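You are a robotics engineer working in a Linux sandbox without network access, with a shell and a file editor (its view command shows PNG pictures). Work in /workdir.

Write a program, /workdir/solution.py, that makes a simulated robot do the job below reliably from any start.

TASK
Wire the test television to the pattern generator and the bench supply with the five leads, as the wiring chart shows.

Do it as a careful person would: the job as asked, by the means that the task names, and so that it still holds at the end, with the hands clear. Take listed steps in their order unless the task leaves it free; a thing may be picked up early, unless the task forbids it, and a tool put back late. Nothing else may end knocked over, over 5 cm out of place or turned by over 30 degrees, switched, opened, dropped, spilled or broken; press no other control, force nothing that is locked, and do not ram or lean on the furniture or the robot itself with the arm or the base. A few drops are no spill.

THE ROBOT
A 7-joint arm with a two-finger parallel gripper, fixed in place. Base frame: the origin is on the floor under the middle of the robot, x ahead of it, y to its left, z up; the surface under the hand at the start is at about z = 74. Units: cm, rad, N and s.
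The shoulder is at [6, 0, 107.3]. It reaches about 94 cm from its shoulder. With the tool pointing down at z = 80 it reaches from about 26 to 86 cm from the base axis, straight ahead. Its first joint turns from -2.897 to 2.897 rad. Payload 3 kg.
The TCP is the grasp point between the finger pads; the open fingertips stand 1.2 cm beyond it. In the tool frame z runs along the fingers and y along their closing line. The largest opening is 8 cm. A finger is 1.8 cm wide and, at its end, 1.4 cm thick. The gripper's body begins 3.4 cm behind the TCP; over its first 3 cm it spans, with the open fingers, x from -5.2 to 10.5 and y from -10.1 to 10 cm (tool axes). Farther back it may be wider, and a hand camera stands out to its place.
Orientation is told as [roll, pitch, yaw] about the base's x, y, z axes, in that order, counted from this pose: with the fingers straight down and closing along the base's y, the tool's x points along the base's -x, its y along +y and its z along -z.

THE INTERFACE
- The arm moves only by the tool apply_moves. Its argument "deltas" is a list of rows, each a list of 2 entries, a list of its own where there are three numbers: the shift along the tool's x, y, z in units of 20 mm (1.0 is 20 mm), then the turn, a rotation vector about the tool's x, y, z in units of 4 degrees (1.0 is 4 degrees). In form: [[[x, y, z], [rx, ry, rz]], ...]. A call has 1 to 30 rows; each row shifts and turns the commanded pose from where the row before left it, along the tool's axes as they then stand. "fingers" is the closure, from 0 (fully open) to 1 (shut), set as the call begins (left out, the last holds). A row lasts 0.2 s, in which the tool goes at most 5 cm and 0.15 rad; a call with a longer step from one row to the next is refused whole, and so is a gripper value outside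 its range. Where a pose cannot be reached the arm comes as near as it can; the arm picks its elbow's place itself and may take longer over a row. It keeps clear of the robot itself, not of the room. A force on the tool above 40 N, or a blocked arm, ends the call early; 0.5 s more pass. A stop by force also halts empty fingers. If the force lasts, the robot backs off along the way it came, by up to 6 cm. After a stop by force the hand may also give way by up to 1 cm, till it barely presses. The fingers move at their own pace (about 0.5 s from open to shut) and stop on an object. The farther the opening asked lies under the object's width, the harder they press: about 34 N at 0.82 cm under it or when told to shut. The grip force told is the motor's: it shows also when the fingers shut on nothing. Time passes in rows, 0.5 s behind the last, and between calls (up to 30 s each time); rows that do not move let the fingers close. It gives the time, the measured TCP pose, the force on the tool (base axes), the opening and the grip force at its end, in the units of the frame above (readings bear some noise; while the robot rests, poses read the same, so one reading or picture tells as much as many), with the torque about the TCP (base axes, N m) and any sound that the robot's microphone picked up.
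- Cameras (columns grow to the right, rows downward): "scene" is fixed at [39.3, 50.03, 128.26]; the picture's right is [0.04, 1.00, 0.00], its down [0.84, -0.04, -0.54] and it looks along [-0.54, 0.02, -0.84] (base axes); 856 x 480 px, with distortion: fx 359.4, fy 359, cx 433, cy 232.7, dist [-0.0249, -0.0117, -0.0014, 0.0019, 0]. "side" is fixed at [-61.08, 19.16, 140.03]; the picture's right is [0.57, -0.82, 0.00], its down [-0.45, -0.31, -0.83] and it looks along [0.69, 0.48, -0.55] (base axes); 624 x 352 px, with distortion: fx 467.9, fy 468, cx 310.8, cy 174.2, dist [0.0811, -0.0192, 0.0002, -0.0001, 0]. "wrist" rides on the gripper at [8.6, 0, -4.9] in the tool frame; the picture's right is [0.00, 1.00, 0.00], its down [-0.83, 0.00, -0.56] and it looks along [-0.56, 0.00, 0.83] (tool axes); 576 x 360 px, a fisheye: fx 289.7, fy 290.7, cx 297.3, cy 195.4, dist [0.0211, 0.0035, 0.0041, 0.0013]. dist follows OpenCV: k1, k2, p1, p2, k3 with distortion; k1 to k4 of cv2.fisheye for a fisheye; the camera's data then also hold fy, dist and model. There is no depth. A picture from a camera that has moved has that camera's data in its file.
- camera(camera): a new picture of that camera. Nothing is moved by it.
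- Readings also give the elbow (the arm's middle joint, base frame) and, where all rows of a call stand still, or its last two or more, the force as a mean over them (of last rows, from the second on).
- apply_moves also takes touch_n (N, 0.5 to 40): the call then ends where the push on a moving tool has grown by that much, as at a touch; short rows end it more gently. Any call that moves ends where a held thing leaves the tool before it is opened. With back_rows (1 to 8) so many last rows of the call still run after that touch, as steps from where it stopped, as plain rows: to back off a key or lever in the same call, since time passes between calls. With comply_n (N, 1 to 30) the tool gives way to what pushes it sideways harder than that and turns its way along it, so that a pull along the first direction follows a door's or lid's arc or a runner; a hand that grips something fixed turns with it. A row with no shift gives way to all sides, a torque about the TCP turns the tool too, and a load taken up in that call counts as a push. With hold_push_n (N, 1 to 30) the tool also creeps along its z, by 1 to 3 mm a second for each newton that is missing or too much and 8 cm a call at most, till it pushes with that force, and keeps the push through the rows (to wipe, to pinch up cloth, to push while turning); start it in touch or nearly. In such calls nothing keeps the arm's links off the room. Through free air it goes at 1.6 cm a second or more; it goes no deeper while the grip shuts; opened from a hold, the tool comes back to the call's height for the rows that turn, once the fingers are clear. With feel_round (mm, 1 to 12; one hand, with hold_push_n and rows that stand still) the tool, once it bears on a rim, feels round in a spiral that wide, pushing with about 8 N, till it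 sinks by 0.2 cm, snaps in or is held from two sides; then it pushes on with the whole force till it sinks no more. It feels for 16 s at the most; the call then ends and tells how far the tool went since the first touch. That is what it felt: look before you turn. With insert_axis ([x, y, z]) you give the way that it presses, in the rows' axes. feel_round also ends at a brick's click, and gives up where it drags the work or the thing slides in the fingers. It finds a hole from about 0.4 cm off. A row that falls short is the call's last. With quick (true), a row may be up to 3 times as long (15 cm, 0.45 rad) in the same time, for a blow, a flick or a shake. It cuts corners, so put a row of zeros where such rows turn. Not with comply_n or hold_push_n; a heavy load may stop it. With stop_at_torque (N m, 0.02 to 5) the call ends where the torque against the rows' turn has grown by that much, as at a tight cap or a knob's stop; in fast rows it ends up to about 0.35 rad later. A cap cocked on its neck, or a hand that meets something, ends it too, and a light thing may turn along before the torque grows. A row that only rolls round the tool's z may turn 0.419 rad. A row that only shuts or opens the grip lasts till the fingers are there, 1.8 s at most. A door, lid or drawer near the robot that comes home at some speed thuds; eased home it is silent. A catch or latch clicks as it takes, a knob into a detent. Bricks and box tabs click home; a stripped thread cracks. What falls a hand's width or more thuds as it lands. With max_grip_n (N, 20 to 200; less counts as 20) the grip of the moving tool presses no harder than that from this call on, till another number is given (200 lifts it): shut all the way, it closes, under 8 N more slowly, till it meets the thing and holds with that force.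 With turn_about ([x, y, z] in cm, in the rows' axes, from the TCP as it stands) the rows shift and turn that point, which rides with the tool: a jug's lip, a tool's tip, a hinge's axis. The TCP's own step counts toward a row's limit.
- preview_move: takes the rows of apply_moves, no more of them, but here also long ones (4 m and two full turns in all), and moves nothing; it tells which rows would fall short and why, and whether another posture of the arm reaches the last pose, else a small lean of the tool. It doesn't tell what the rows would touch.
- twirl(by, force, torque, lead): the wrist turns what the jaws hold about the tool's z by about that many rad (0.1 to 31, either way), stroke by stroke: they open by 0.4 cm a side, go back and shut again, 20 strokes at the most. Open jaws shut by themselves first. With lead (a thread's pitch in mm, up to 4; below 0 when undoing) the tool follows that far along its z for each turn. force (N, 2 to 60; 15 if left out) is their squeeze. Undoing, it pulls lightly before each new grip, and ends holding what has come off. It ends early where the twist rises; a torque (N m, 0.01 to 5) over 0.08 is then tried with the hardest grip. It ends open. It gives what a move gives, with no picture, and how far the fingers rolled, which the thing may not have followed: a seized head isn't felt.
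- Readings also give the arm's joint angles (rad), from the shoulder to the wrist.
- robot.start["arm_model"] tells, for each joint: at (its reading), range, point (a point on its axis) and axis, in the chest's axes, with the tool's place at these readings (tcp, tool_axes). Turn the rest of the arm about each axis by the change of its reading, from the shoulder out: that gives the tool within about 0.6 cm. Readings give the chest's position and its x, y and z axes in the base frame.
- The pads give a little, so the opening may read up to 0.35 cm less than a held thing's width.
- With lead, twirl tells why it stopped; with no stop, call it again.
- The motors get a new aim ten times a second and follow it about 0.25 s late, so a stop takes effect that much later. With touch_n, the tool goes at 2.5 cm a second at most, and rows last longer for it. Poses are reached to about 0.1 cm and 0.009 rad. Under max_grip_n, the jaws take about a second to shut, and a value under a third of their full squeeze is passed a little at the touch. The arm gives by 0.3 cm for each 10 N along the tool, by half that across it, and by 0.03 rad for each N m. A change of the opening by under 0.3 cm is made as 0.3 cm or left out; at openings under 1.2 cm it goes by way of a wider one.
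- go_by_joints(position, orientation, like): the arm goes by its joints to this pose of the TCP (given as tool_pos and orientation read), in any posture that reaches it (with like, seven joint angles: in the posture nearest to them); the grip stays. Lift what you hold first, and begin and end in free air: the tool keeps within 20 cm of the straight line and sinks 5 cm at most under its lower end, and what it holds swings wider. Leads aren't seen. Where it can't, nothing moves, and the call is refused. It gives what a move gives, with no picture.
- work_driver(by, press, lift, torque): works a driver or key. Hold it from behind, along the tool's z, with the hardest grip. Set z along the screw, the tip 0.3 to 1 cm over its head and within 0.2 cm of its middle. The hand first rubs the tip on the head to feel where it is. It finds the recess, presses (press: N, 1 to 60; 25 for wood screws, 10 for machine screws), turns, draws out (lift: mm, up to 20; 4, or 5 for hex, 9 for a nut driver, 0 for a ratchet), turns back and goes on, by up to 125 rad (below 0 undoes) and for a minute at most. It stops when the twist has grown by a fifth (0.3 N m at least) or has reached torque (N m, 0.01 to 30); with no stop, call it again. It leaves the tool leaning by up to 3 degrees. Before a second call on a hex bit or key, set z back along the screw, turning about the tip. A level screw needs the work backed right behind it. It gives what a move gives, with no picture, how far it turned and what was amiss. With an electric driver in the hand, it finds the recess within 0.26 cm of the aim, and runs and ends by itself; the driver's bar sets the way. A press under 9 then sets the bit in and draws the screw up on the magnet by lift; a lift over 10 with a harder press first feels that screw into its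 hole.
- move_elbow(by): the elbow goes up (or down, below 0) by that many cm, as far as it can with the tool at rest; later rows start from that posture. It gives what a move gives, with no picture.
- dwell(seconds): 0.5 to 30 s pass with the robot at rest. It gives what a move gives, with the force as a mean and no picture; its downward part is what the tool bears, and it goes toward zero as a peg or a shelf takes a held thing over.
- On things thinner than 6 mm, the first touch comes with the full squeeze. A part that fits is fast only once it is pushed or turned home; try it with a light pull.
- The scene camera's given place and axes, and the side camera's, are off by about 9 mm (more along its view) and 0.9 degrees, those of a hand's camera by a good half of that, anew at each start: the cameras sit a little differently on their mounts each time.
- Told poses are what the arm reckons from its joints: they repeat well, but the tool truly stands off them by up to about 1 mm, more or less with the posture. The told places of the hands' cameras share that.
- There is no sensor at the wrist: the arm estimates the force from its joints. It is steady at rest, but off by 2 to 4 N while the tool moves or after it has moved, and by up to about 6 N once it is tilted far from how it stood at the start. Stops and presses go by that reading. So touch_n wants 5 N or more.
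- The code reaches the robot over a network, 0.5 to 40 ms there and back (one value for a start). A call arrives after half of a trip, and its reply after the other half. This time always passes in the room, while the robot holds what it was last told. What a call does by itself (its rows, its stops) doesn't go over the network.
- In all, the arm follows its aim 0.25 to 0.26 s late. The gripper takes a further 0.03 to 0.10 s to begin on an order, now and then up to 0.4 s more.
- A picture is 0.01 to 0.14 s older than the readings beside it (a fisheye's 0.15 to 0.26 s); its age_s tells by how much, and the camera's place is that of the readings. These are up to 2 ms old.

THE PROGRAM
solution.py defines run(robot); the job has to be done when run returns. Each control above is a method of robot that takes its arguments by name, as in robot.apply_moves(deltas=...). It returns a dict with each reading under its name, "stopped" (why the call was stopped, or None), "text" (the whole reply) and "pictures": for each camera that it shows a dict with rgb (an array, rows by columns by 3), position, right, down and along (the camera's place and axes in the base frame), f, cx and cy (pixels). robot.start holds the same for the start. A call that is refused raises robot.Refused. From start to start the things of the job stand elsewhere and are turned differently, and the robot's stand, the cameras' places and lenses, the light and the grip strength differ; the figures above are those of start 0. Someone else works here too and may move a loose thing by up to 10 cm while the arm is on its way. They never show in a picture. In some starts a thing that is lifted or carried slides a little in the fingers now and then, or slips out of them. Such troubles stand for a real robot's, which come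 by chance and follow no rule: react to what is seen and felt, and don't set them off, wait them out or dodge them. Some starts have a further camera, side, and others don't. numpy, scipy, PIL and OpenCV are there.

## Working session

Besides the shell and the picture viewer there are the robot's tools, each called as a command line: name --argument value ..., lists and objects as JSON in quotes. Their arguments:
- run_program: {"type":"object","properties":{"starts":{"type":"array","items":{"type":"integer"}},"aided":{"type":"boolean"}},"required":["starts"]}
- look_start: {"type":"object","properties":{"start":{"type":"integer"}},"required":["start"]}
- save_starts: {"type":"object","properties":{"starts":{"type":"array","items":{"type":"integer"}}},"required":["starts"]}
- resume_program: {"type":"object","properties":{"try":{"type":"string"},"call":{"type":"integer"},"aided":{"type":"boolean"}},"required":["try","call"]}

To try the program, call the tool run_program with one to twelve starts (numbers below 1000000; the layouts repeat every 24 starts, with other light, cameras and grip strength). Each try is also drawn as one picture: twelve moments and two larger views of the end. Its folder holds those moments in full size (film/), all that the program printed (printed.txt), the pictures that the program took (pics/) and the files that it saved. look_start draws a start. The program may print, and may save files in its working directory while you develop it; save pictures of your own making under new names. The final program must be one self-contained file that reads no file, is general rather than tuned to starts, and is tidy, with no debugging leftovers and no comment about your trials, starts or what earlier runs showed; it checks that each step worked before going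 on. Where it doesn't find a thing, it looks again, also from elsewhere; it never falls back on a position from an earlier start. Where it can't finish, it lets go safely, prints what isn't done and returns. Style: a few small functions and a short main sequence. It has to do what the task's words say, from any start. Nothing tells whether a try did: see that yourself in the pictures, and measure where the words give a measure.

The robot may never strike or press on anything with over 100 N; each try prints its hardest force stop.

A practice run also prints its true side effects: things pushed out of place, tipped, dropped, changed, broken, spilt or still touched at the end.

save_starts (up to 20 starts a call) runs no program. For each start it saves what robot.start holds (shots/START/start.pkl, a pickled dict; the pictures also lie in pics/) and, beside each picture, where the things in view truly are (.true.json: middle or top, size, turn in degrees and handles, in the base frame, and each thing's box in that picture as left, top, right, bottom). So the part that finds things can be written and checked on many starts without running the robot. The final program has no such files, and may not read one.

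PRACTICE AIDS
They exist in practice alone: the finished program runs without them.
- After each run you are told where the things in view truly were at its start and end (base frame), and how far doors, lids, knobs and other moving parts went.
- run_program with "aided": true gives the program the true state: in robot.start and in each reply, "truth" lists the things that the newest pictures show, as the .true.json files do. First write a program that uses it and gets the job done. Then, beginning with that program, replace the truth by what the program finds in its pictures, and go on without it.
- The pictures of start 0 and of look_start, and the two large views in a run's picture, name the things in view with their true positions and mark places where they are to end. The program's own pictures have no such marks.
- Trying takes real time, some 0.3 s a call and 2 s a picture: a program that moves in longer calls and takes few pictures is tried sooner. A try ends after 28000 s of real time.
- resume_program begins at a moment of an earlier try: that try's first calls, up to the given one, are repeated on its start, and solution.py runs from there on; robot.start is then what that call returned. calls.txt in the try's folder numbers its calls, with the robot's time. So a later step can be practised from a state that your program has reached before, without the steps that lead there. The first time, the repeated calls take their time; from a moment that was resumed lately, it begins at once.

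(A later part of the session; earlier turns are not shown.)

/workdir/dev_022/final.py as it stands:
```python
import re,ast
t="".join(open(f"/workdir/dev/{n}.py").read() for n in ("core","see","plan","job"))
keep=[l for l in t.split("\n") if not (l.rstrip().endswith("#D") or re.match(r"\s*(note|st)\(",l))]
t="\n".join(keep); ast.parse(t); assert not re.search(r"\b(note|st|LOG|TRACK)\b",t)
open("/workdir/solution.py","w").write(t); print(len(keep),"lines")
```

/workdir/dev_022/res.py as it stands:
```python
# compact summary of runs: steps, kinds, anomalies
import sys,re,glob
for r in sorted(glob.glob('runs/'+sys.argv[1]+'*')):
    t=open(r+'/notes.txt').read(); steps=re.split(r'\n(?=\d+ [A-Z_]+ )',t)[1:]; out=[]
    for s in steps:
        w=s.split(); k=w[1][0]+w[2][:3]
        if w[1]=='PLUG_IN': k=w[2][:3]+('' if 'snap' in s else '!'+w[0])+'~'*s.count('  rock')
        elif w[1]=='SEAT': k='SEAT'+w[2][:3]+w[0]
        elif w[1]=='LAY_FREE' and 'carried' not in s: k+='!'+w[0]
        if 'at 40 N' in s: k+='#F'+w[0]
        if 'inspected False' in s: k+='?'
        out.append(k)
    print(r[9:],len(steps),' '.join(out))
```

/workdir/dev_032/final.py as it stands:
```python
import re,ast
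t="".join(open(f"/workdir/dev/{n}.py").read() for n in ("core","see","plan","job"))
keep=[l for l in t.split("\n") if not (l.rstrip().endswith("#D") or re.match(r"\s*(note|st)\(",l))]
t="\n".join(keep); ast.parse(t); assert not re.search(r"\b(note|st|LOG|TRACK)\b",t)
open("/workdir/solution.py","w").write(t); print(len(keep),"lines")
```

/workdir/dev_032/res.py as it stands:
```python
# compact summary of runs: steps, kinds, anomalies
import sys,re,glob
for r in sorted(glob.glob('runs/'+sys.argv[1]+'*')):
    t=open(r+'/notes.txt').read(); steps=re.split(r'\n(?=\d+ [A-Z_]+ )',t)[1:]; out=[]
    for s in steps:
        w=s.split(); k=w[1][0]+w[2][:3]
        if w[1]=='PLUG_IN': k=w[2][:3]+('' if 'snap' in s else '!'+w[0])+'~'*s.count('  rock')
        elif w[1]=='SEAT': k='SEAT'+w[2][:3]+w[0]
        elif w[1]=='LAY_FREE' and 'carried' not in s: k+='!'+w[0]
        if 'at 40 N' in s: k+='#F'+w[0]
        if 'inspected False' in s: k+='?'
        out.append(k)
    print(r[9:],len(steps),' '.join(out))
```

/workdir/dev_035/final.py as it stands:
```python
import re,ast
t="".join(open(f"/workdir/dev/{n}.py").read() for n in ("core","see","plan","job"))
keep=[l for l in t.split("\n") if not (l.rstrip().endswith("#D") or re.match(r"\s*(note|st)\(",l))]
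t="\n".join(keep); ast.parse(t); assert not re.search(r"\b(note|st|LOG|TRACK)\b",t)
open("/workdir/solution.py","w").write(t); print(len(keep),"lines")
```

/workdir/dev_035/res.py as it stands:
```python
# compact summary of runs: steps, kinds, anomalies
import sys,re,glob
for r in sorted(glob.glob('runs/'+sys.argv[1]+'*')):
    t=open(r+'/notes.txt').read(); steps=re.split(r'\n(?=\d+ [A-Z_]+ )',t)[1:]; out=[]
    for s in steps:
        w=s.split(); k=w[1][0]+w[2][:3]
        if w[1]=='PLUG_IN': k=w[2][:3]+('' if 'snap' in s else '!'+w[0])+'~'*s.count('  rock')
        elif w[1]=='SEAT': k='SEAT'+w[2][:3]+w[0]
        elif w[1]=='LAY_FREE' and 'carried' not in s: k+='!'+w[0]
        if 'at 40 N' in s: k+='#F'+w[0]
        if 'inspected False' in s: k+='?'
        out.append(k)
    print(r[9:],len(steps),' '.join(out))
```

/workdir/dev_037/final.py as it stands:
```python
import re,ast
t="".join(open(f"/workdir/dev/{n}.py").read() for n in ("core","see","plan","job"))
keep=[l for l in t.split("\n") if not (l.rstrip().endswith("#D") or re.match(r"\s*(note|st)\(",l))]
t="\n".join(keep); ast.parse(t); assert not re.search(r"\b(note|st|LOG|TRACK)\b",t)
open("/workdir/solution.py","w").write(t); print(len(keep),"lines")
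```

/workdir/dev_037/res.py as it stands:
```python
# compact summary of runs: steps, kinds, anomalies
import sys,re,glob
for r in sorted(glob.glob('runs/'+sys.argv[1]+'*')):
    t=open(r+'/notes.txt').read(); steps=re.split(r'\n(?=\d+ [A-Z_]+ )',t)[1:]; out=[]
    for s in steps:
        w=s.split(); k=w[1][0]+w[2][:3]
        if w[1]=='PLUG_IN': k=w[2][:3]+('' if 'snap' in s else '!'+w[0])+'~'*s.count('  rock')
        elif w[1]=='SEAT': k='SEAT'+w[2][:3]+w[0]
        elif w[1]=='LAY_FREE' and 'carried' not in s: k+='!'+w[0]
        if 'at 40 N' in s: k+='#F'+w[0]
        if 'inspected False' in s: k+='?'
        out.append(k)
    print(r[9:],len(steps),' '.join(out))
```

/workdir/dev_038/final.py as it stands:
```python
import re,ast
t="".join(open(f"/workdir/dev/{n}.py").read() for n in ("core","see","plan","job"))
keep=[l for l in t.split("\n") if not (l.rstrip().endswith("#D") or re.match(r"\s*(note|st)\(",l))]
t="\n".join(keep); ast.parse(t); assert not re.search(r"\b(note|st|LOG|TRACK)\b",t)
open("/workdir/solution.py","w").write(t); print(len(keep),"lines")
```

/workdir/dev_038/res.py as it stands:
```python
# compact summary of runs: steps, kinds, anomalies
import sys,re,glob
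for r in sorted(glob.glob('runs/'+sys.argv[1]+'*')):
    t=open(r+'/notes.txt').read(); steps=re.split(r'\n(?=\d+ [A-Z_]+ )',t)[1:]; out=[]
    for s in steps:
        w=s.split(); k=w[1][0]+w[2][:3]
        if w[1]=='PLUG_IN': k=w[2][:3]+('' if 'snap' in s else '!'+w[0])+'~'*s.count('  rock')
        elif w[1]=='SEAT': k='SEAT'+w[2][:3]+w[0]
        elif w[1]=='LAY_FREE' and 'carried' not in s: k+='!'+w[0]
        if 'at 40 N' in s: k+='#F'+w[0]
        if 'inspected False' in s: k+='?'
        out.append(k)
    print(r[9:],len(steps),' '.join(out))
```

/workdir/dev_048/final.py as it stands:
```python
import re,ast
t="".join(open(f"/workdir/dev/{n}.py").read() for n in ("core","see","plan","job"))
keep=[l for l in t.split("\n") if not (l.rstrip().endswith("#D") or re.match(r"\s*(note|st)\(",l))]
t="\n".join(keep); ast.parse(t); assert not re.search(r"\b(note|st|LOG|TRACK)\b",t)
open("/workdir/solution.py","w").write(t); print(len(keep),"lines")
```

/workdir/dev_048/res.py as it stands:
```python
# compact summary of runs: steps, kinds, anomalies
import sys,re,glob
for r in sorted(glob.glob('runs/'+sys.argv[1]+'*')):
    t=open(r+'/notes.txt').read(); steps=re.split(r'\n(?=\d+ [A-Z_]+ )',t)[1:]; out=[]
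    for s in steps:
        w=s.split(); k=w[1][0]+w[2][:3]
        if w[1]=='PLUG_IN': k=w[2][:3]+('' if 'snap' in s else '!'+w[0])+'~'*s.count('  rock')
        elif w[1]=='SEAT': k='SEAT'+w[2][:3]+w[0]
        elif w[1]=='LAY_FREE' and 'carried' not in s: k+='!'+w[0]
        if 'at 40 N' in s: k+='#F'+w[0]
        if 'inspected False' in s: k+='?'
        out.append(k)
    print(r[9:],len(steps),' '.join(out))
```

```bash
cd /workdir && python dev/res.py 049 | cut -c1-200; wc -l runs/049_start144/notes.txt; grep -v "^  " runs/049_start144/notes.txt | cut -c1-170 | head -150
```

```text
start1056 18 Rwhi Lblu Rbla Rbla Lwhi Lblu Rbla blu bla whi red yel Lbla whi~~ yel red blu bla
start1060 14 Rbla Rbla whi red yel Rbla Lred bla yel whi blu red blu bla
start1180 15 Rbla Rbla whi red yel Rwhi Lwhi bla blu blu bla!44~~~~~ yel bla red whi
start1200 17 Rwhi Lblu Rbla Lblu Rbla blu red yel Lwhi bla whi red Lbla whi blu yel bla
start144 26 Rwhi Rbla Rbla Lwhi Lblu Rbla red Lbla whi yel blu bla Rbla bla blu Ubla SEATbla64? SEATblu70? Lbla Lred Lwhi whi yel red bla SEATbla99?
start148 13 Rbla Rbla red whi yel bla bla blu Lwhi blu red yel whi
272 runs/049_start144/notes.txt
calib 46 0.14 [ 0.03  0.33 -1.34] [-0.29 -0.77 -0.45 89.94]
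t 42.0 blu(-27,13)0.99 blu(24,10)0.99 bla(23,6)0.98 bla(-28,4)0.97 yel(17,22)0.99 yel(-34,21)0.99 whi(12,7)0.98 whi(-39,8)0.99 red(16,17)0.99 red(-33,28)0.99 
11 RAKE white (12.4+7.5j) grip (-4.3-1.3j) 1.5 0.35 4.41
t 62.9 blu(-27,13)0.99 blu(24,10)0.99 bla(23,6)0.98 bla(-28,4)0.96 yel(17,22)0.99 yel(-34,21)0.99 whi(12,11)0.99 whi(-39,10)0.99 red(16,17)0.99 red(-34,28)0.99 
13 RAKE black (-28.3+4.2j) grip (-5.3+1.2j) 1.5 0.35 5.31
t 82.7 blu(-27,13)0.99 blu(24,10)0.99 bla(23,6)0.98 bla(-28,4)0.96 yel(17,22)0.99 yel(-34,21)0.99 whi(13,11)0.99 whi(-39,10)0.99 red(16,17)0.99 red(-33,28)0.99 
15 RAKE black (-28.1+4.4j) grip (-4.1+1.3j) 1.5 0.35 5.09
t 105.3 blu(-27,13)0.99 blu(24,10)0.99 bla(23,6)0.98 bla(-28,10)0.89 yel(17,22)0.99 yel(-34,21)0.99 whi(12,11)0.98 whi(-39,10)0.99 red(16,17)0.99 red(-33,28)0.99 
17 LAY_FREE white (-38.8+10.2j) grip (-0.3-0.6j) 1.62 0.17 3.36
t 135.0 blu(24,10)0.99 blu(-26,13)0.71 bla(-28,10)0.96 bla(23,6)0.98 yel(17,22)0.99 yel(-34,21)0.99 whi(13,11)0.98 whi(-37,17)0.99 red(16,17)0.99 red(-33,28)0.99 {'blue'}
20 LAY_FREE blue (23.9+10.3j) grip (-0.3+0.6j) 1.62 0.17 3.36
t 164.9 blu(17,29)0.99 blu(-26,13)0.72 bla(22,6)0.98 bla(-28,10)0.96 yel(17,22)0.99 yel(-34,21)0.99 whi(13,11)0.99 whi(-37,17)0.99 red(16,17)0.99 red(-33,28)0.99 {'blue'}
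23 RAKE black (22.5+6.2j) grip (-4.4-1.2j) 1.5 0.35 5.71
t 187.8 blu(17,29)0.99 blu(-26,13)0.79 bla(22,10)0.98 bla(-28,10)0.95 yel(17,22)0.99 yel(-34,21)0.99 whi(13,11)0.99 whi(-37,17)0.99 red(16,17)0.99 red(-33,28)0.99 {'blue'
25 PLUG_IN red (16.3+16.7j) grip (-0.3-0j) 1.62 0.17 2.2
t 222.1 blu(17,30)0.99 blu(-29,13)0.71 bla(22,10)0.98 bla(-28,10)0.95 yel(17,22)0.99 yel(-34,21)0.99 whi(13,11)0.98 whi(-37,17)0.99 red(-35,28)0.99 {'blue'}
29 LAY_FREE black (22.5+9.7j) grip (-0.3+1.2j) 1.62 0.17 5.32
t 250.4 blu(17,30)0.98 blu(-27,13)0.71 bla(22,19)0.99 bla(-27,10)0.97 yel(17,22)0.99 yel(-34,21)0.99 whi(13,11)0.99 whi(-37,17)0.99 red(-35,28)0.99 {'blue'}
32 PLUG_IN white (13.1+10.6j) grip (-0.3-0j) 1.62 0.17 2.2
t 285.1 blu(-28,13)0.97 blu(17,30)0.99 bla(23,19)0.99 bla(-27,9)0.98 yel(17,22)0.99 yel(-34,21)0.99 whi(-36,17)0.99 red(-35,28)0.99 
36 PLUG_IN yellow (17.3+21.7j) grip (-0.3-0j) 1.62 0.17 2.2
t 336.6 blu(-28,13)0.99 blu(18,30)0.99 bla(22,19)0.99 bla(-27,9)0.98 yel(-34,22)0.99 whi(-37,17)0.99 red(-35,28)0.99 
40 PLUG_IN blue (17.8+30.2j) grip (-0.3-0j) 1.62 0.17 2.2
t 374.3 blu(-26,13)0.94 bla(-27,9)0.99 bla(22,19)0.99 yel(-34,21)0.99 whi(-36,17)0.99 red(-35,28)0.99 
44 PLUG_IN black (22.3+19.1j) grip (-0.3+0j) 1.62 0.17 3.0
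t 411.6 blu(-26,13)0.95 bla(-30,9)0.99 yel(-34,21)0.99 whi(-36,16)0.99 red(-35,28)0.99 
48 RAKE black (-29.6+9.2j) grip (-4.5+1.3j) 1.5 0.35 2.67
t 431.7 blu(-26,13)0.89 bla(-30,10)0.99 yel(-34,22)0.99 whi(-36,16)0.99 red(-35,28)0.99 
50 PLUG_IN black (-29.8+10j) grip (-0.3-0.6j) 1.62 0.17 4.16
t 465.3 blu(-25,13)0.95 yel(-34,22)0.99 whi(-36,17)0.99 red(-35,28)0.99 
54 PLUG_IN blue (-24.8+13.2j) grip (-0.3-2.3j) 1.77 0.17 6.84
t 498.5 yel(-34,22)0.99 whi(-22,4)0.85 red(-35,28)0.99 
58 UNPLUG black (-19.6+1.5j) grip (-0.3-0j) 5.3 0.17 3.0
t 530.2 bla(-25,24)0.80 yel(-34,22)0.99 whi(-16,9)0.99 red(-35,28)0.99 {'black'}
64 SEAT black generator grip 0.11
t 571.5 bla(-25,24)0.79 yel(-34,22)0.99 whi(-17,9)0.98 red(-35,28)0.99 {'black'}
70 SEAT blue supply grip 0.12
t 610.9 bla(-25,24)0.89 yel(-34,21)0.99 whi(-17,9)0.99 red(-35,28)0.99 
72 LAY_FREE black (-24.5+24.1j) grip (-0.3+0j) 1.77 0.17 3.0
t 641.6 bla(-21,29)0.97 yel(-34,21)0.99 whi(-16,9)0.98 red(-35,28)0.99 
75 LAY_FREE red (-35.1+28.3j) grip (-0.3-0j) 1.62 0.17 2.2
t 670.9 bla(-21,28)0.94 yel(-34,22)0.99 whi(-16,9)0.99 red(-33,26)0.99 
78 LAY_FREE white (-16.4+8.8j) grip -0j 1.65 0 2.2
t 698.9 bla(-22,29)0.94 yel(-34,22)0.99 whi(-36,13)0.98 red(-33,26)0.99 
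81 PLUG_IN white (-35.7+13.4j) grip (-0.3-0j) 1.77 0.17 2.2
t 735.6 bla(-22,28)0.94 yel(-34,21)0.99 red(-33,26)0.99 
85 PLUG_IN yellow (-34.4+21.4j) grip (-0.3-0j) 1.62 0.17 2.2
t 770.0 bla(-22,28)0.94 red(-33,26)0.99 
89 PLUG_IN red (-33.2+26.3j) grip (-0.3+0j) 1.62 0.17 2.2
t 806.6 bla(-23,28)0.98 
93 PLUG_IN black (-23+27.5j) grip (-0.3+0j) 1.62 0.17 3.75
99 SEAT black television grip 0.14
```

```bash
cd /workdir && cat dev/job.py
```

```text
# ---------------------------------------------------------------- Doing the steps

CARRY = 8.5  # height at which plugs are carried
MOST_STEPS = 60
LEANS = (0, 0.08, -0.08, 0.16, 0.25, 0.33)  # extra tilts of the hand for a plug that binds in its socket


class Job:
    """Does the steps and keeps count of the sockets that are still empty."""

    def __init__(self, arm, bench):
        self.arm, self.bench = arm, bench
        self.empty = {lead: list(sockets) for lead, sockets in CHART.items()}
        self.tried = []
        self.plan = None
        self.held = 0.0  # the opening when the fingers last shut

    def go(self, place, height, way=FACING, tilt=0.0, **options):
        return self.arm.move(self.bench.pose(place, height, way, tilt), **options)

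    def here(self):
        return self.bench.place(self.arm.pose[:3])

    def repeats(self):
        """How often the latest step was tried before."""
        return self.tried.count(self.tried[-1]) - 1 if self.tried else 0

    def rise(self, height):
        self.arm.shift(max(0, TABLE + height - self.arm.aim[2]) * UP)

    def open(self, gap):
        self.arm.move(fingers=float(np.clip(1 - gap / 8, 0, 1)), rest=2)

    def look_from(self, places, height, tilt):
        self.rise(14)
        views = []
        for place in sorted(places, key=lambda p: abs(p - self.here())):
            if self.arm.twist() > 1.3:
                self.go(-10 + 24j, 32, fingers=0.0)
                self.arm.unwind(self.bench.yaw - 0.2)
            self.go(place, height, tilt=tilt, rest=1, fingers=0.0)
            self.arm.straighten_elbow()
            views.append(self.arm.look())
        return views

    def look_down(self, attempt):
        """Looks down on both halves of the bench, from other places on later attempts."""
        aside = (0, 4 + 3j, -4 + 5j, 6 - 1j, 8j)[attempt % 5]
        views = self.look_from([12 + 12j + aside, -26 + 13j + aside], 34, -0.38)
        self.plan = Plan(self.bench, Mat(self.bench, views), self.empty, self.tried)

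    def check_plug(self, plug):
        """Looks at a plug from close by; gives it as it lies now, or None if it is not there."""
        corner = complex(plug.place.real - 8, max(0.4, plug.place.imag - 8))
        near = TopView(self.bench, self.arm.look(), corner, 16 + 16j, plug.height)
        place, way, score = near.fit(plug.lead, *near.fit(plug.lead, plug.place, plug.way)[:2])
        shift = (place - plug.place) / plug.way
        note("  close", np.round(shift, 2), np.degrees(np.angle(way / plug.way)), score)
        if score < 0.6 or abs(shift) > 1.5:
            return None
        return plug._replace(place=place, way=way) if abs(shift) > 0.5 and score > 0.9 else plug

    def grasp(self, grip, level=None):
        """Comes down gently on a grip and shuts the fingers; True if they hold something of the right size.

        A plug given as level is first held lightly and pressed flat on the mat, in case its cord tips it up."""
        arm, height = self.arm, grip.height + 0.4 * (level is not None)
        self.go(grip.place, grip.height + 2, grip.way, grip.tilt, step=2)
        self.go(grip.place, height, grip.way, grip.tilt, step=0.3, touch_n=6)
        st(self, "  down")
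        if arm.pose[2] > TABLE + height + 0.3:
            return False
        if level:
            self.open(WIDTH[level.lead] - 0.15)
            self.go(grip.place, 1.1, grip.way, grip.tilt, step=0.15, rest=1, touch_n=12)
            st(self, "  level")
        arm.move(fingers=1.0, rest=4)
        st(self, "  shut")
        self.held = arm.gap
        if not (0.9 < arm.gap < 2.4 if grip.opening > 1.5 else 0.1 < arm.gap < 0.5):
            self.open(grip.opening)
            return False
        return True

    def take(self, plug, grip, level=False):
        """Closes the fingers on a plug or its cord; gives the plug as last seen, or None if it is not held."""
        self.go(grip.place, 16, grip.way, grip.tilt, fingers=1 - grip.opening / 8)
        if not self.go(grip.place, CARRY, grip.way, grip.tilt, rest=1):
            return None
        if grip.opening > 1.5:
            seen = self.check_plug(plug)
            if seen is None and self.repeats() % 2 == 0:
                return None
            if seen and seen is not plug:
                spin = seen.way / plug.way
                grip, plug = grip._replace(place=seen.place + (grip.place - plug.place) * spin, way=grip.way * spin), seen
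        if level:
            return plug._replace(height=RADIUS) if self.grasp(grip, plug) else None
        return plug if self.grasp(grip) else None

    def carry(self, plug, grip, target):
        """Draws a held plug from under what may lie on it and brings it over the target; False if that failed."""
        back = grip._replace(place=self.here() - 2 * plug.way, height=grip.height + 0.8)
        if self.plan.fits(back):
            self.go(*back[:4], step=1.2)
        self.rise(CARRY)
        arrived = self.go(target.place, CARRY, target.way, target.tilt, step=2.5)
        st(self, "  carried")
        return arrived and self.arm.gap > self.held - 0.25

    def put_down(self):
        """Lowers what is still held to the mat and lets it go."""
        if self.arm.gap > 0.1:
            self.arm.shift((TABLE + 3.5 - self.arm.aim[2]) * UP, step=1.5)
            self.arm.shift((TABLE + 1.8 - self.arm.aim[2]) * UP, step=0.3, touch_n=6)
        self.open(self.arm.gap + 1.2)

    def lay_free(self, plug, grip):
        """Moves a plug to a place where it is out of the way and easy to take."""
        target = self.plan.free_spot(plug, grip)
        if self.take(plug, grip):
            note("  target", np.round(target.place, 1), np.degrees(np.angle(target.way)))
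            self.carry(plug, grip, target)
            self.put_down()

    def rake(self, plug, grip):
        """Hooks the shut fingers behind a cord or its plug and draws it along."""
        arm, (place, height, way, tilt, stroke) = self.arm, grip
        pull = -way * np.sign(tilt)
        along = self.bench.spot(pull, 0) - self.bench.origin
        if not self.go(place + 4 * pull, 14, way, tilt, fingers=1.0, rest=1):
            return
        self.go(place + 3 * pull, 6.5, way, tilt, step=2)
        self.go(place + 0.4 * pull, 3.3, way, tilt, step=1)
        for above, step in ((1, 0.3), (0.3, 0.3), (0, 0.08)):
            if not self.go(place, height + above, way, tilt, step=step, touch_n=6):
                break
        st(self, "  down")
        if arm.pose[2] < TABLE + 2.7:
            arm.shift(stroke * along, step=0.5, rest=1, touch_n=15)
            st(self, "  raked")
            arm.shift(1.5 * UP - 0.7 * along)
        else:
            arm.shift(2 * UP + 2 * along)

    def rock(self, socket, tilt):
        """Eases off and tips the hand to a new tilt about the mouth of a socket."""
        arm, mouth = self.arm, self.bench.socket(*socket)
        swing = turn((-tilt - arm.pose[4]) * self.bench.left)
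        position = mouth + swing @ (arm.pose[:3] - mouth) - 0.1 * self.bench.ahead
        arm.move(make_pose(position, 0, -tilt, self.bench.yaw), step=0.3, rest=1)

    def push_home(self, socket, place, leans):
        """Pushes the held plug in, feeling for the hole and rocking it where it binds; True once it snaps in."""
        arm, ahead = self.arm, self.bench.ahead
        arm.heard = ""
        for lean in leans:
            if lean:
                self.rock(socket, GRIP_TILT + lean)
                note("  rock", lean)
            arm.shift(((self.here() - place).imag + 0.3) * ahead, step=0.2, touch_n=6)
            arm.move(rest=4, hold_push_n=26, feel_round=4, insert_axis=(ahead @ tool_axes(arm.aim)).tolist())
            arm.aim = arm.pose
            st(self, "  feel"); note("  short", np.round(self.here() - place, 2))
            if "snap" not in arm.heard and (self.here() - place).imag < 0.7:
                arm.shift(1.2 * ahead, step=0.1, touch_n=28)
                st(self, "  more"); note("  short", np.round(self.here() - place, 2))
            if "snap" in arm.heard or arm.gap < self.held - 0.25 or (self.here() - place).imag < -0.4:
                break
        return "snap" in arm.heard

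    def let_go(self):
        self.open(self.arm.gap + 0.9)
        self.arm.shift(5 * UP - 1.5 * self.bench.ahead)

    def withdraw(self, spare):
        """Takes a plug that did not go in away from the sockets and lays it down."""
        if self.here().imag < 7:
            self.arm.shift(-3 * self.bench.ahead, step=1)
        if self.arm.gap > 0.1:
            self.rise(CARRY)
            self.go(spare.place, CARRY, spare.way, spare.tilt, step=2.5)
        self.put_down()

    def topple(self):
        """Gets a held flat plug off its edge: lets it roll with its cord's twist, and on a repeat brushes over it."""
        arm = self.arm
        arm.shift(2 * UP)
        self.open(3.2)
        if self.repeats() and arm.shift((TABLE + 2.7 - arm.aim[2]) * UP, step=0.3, touch_n=6):
            for by in (3, -6):
                arm.shift(by * tool_axes(arm.aim)[:, 1], step=0.4, touch_n=8)

    def plug_in(self, plug, grip):
        """Takes a plug by its body and pushes it home; lays it down again if it does not snap in."""
        arm, bench, socket = self.arm, self.bench, self.plan.socket_for(plug)
        spare = self.plan.free_spot(plug, grip)
        plug = self.take(plug, grip, level=self.repeats() % 3 > 0)
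        if plug is None:
            return
        if arm.gap < WIDTH[plug.lead] - 0.6:
            return self.topple()
        place = bench.mouth(socket) + 1j * (HOME + ((plug.place - self.here()) / plug.way).real)
        height = bench.socket(*socket)[2] - TABLE + (arm.pose[2] - TABLE - plug.height)
        if abs(arm.gap - WIDTH[plug.lead] + 0.12) < 0.2 and self.carry(plug, grip, grip._replace(place=place + 7j, way=FACING)):
            self.go(place + 1j * (PIN[plug.lead] + 1.5), CARRY, tilt=GRIP_TILT)
            ready = arm.settle_at(bench.pose(place + 1j * (PIN[plug.lead] + 0.5), height, tilt=GRIP_TILT))
            st(self, "  pre"); arm.look()  #D
            if ready and arm.gap > self.held - 0.25 and self.push_home(socket, place, LEANS):
                self.empty[plug.lead].remove(socket)
                return self.let_go()
        self.withdraw(spare)

    def take_in_socket(self, grip):
        self.rise(14)
        self.go(grip.place + 2j, 14, tilt=GRIP_TILT, fingers=1 - grip.opening / 8)
        return self.grasp(grip)

    def unplug(self, plug, grip):
        """Pulls a plug out of its socket and lays it aside."""
        socket, spare = self.plan.socket_for(plug), self.plan.free_spot(plug, grip)
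        if self.take_in_socket(grip):
            self.empty[plug.lead] = [s for s in CHART[plug.lead] if s == socket or s in self.empty[plug.lead]]
            self.withdraw(spare)

    def seat(self, lead, socket, out):
        """Takes a plug that stands proud of its socket and pushes it home; pulls it out if that failed twice."""
        self.tried.append(("seat", socket))
        plug, grip = in_socket(self.bench, lead, socket, out)
        if self.repeats() % 3 == 2:
            self.unplug(plug, grip)
        elif self.take_in_socket(grip):
            self.push_home(socket, grip.place - 1j * out, LEANS[:3] if self.repeats() else [0])
            self.let_go()

    def inspect(self):
        """Looks straight down on the sockets and pushes home what stands proud; True if all was as counted."""
        views = self.look_from(np.array([15, 0, -16, -27]) - 1j, 15, 0.0)
        as_counted = True
        for lead, sockets in CHART.items():
            out = {s: plug_in_socket(self.bench, views, lead, self.bench.mouth(s) + 1j * HOME) for s in sockets}
            counted, self.empty[lead] = self.empty[lead], [s for s in sockets if out[s] is None]
            as_counted &= counted == self.empty[lead]
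            for socket in sockets:
                allowed = min(0.45, 0.11 + 0.15 * self.tried.count(("seat", socket)))
                if out[socket] is not None and (socket in counted or out[socket] > allowed):
                    note(len(LOG), "SEAT", lead, socket[0], "grip", out[socket])
                    self.seat(lead, socket, out[socket])
                    as_counted = False
        note("  inspected", as_counted)
        return as_counted

    def all_in(self):
        return not any(self.empty.values())

    def do_next_step(self):
        """Looks at the mat and does the most promising step; False if there is none."""
        for attempt in range(5):
            self.look_down(self.repeats() + attempt)
            note("t", self.arm.reply["clock"], " ".join(f"{p.lead[:3]}({p.place.real:.0f},{p.place.imag:.0f}){p.score:.2f}" for p in self.plan.plugs), self.plan.miscounted or "")
            in_doubt = any(("plug_in", s) in self.tried for lead in self.plan.miscounted for s in CHART[lead])
            mark = len(LOG)  #D
            if in_doubt and attempt == 0 and not self.inspect():
                return True
            step = self.plan.choose()
            if step:
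                _, action, plug, grip = step  #D
                note(mark, action.upper(), plug.lead, np.round(plug.place, 1), "grip", np.round((grip.place - plug.place) / plug.way, 1), grip.height, grip.tilt, grip.opening)
                self.tried.append((step.action, self.plan.socket_for(step.plug)))
                getattr(self, step.action)(step.plug, step.grip)
                return True
        return False

    def wire(self):
        """Goes on till a look at the sockets shows every plug home, or nothing is left to try."""
        for _ in range(MOST_STEPS):
            if self.all_in():
                if self.inspect():
                    return
            elif not self.do_next_step():
                return
        print("Not done: the steps ran out before every plug was seen to be home.")

    def finish(self):
        """Lays down what is still held, takes the hand clear and tells what is not done."""
        if self.arm.reply["finger_force"] > 10 and self.arm.gap > 0.1:
            self.withdraw(Grip(self.here().real + 22j, CARRY, FACING, GRIP_TILT, 0))
        self.rise(14)
        self.go(-8 + 20j, 30, rest=2, fingers=0.0)
        for lead, sockets in self.empty.items():
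            for box, _ in sockets:
                print(f"Not done: the {lead} lead is not plugged into the {box}.")


def run(robot):
    arm = Arm(robot)
    bench = survey(arm)
    if bench is None:
        print("Not done: the sockets were not found, so no lead is plugged in.")
        return
    job = Job(arm, bench)
    TRACK.append(job)  #D
    try:
        job.wire()
    except robot.Refused as reason:
        print("Stopped, as a move was refused:", reason)
        arm.aim = arm.pose
    job.finish()
    print("steps", len(job.tried))  #D
```

```bash
cd /workdir && python dev/final.py && cp solution.py v/final_050.py && wc solution.py && awk 'length>130' solution.py | wc -l; grep -n "note(\|st(self\|#D\|TRACK\|LOG\|open(['\"]\|pickle" solution.py; python -m pyflakes solution.py 2>&1 | head; ls runs | sed 's/.*start//' | sort -n | uniq | awk '$1>=150' | tr '\n' ' '; sed -n 14,36p solution.py; grep -n "def take_posture" -A26 solution.py
```

```text
1151 lines
 1150  7788 60024 solution.py
0
170:    def twist(self):
760:    def best(self, action, plug, grips):
768:        holds, burden = list(self.holds(plug, low, tall)), self.burden(plug)
python3.13: No module named pyflakes
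150 151 152 153 154 155 1026 1054 1056 1060 1180 1200 1228 
# The wiring chart: each lead's two sockets, as a box and a count of sockets to the left of that box's reference one
# (12 V on the supply, the white audio socket on the generator and on the television).
CHART = {"blue": (("supply", 0), ("television", 4)),
         "black": (("generator", 3), ("television", 2)),
         "yellow": (("generator", 1), ("television", 1)),
         "white": (("generator", 0), ("television", 0)),
         "red": (("generator", -1), ("television", -1))}

TABLE = 74.0
SOCKET_Z = TABLE + 4.5
PITCH = 3.7  # from one socket to the next
RING = 0.95  # radius of a socket's coloured ring
FACING = -1j  # the direction towards the panels
UP = np.array([0.0, 0.0, 1.0])
SHOULDER = np.array([6.0, 0.0, 107.3])
TOOL_DOWN = np.diag([-1.0, 1.0, -1.0])
STILL = [[0, 0, 0], [0, 0, 0]]
# Joint angles that swing the forearm clear of the robot's camera mast, fold it in and pass it in front of the mast.
ROUND_THE_MAST = [[0.7, -1.0, 1.5, 2.1, 0.3, 1.1, 1.8], [2.0, -1.3, 0.2, 2.1, 1.0, 2.4, 1.1],
                  [1.8, -1.3, -0.7, 2.1, 0.2, 2.1, 0.2]]


179:    def take_posture(self, angles):
180-        """Goes by the joints to these joint angles; returns False if there is no way there."""
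181-        model = self.robot.start["arm_model"]
182-        tcp, axes = np.array(model["tcp"]), np.transpose(model["tool_axes"])
183-        for point, axis, change in list(zip(model["point"], model["axis"], np.subtract(angles, model["at"])))[::-1]:
184-            rotation = turn(change * np.array(axis))
185-            tcp, axes = rotation @ (tcp - point) + point, rotation @ axes
186-        orientation = Rotation.from_matrix(axes @ TOOL_DOWN).as_euler("xyz")
187-        try:
188-            self.read(self.robot.go_by_joints(position=(tcp + SHOULDER[2] * UP).tolist(), orientation=orientation.tolist(),
189-                                              like=angles))
190-        except self.robot.Refused:
191-            return False
192-        self.aim, self.settled = self.pose, False
193-        return True
194-
195-    def unwind(self, bearing):
196-        """Goes to the plain posture at a bearing, round the camera mast if the forearm is caught behind it."""
197-        plain = [bearing, -0.29, 0, 2.26, 0, 1.18, 0]
198-        if not self.take_posture(plain) and self.pose[0] < 0:
199-            for angles in ROUND_THE_MAST + [plain]:
200-                self.take_posture(angles)
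201-
202-    def look(self):
203-        """A picture of the hand camera, taken at rest because it lags behind the readings."""
204-        if not self.settled:
205-            self.move(rest=2)
```

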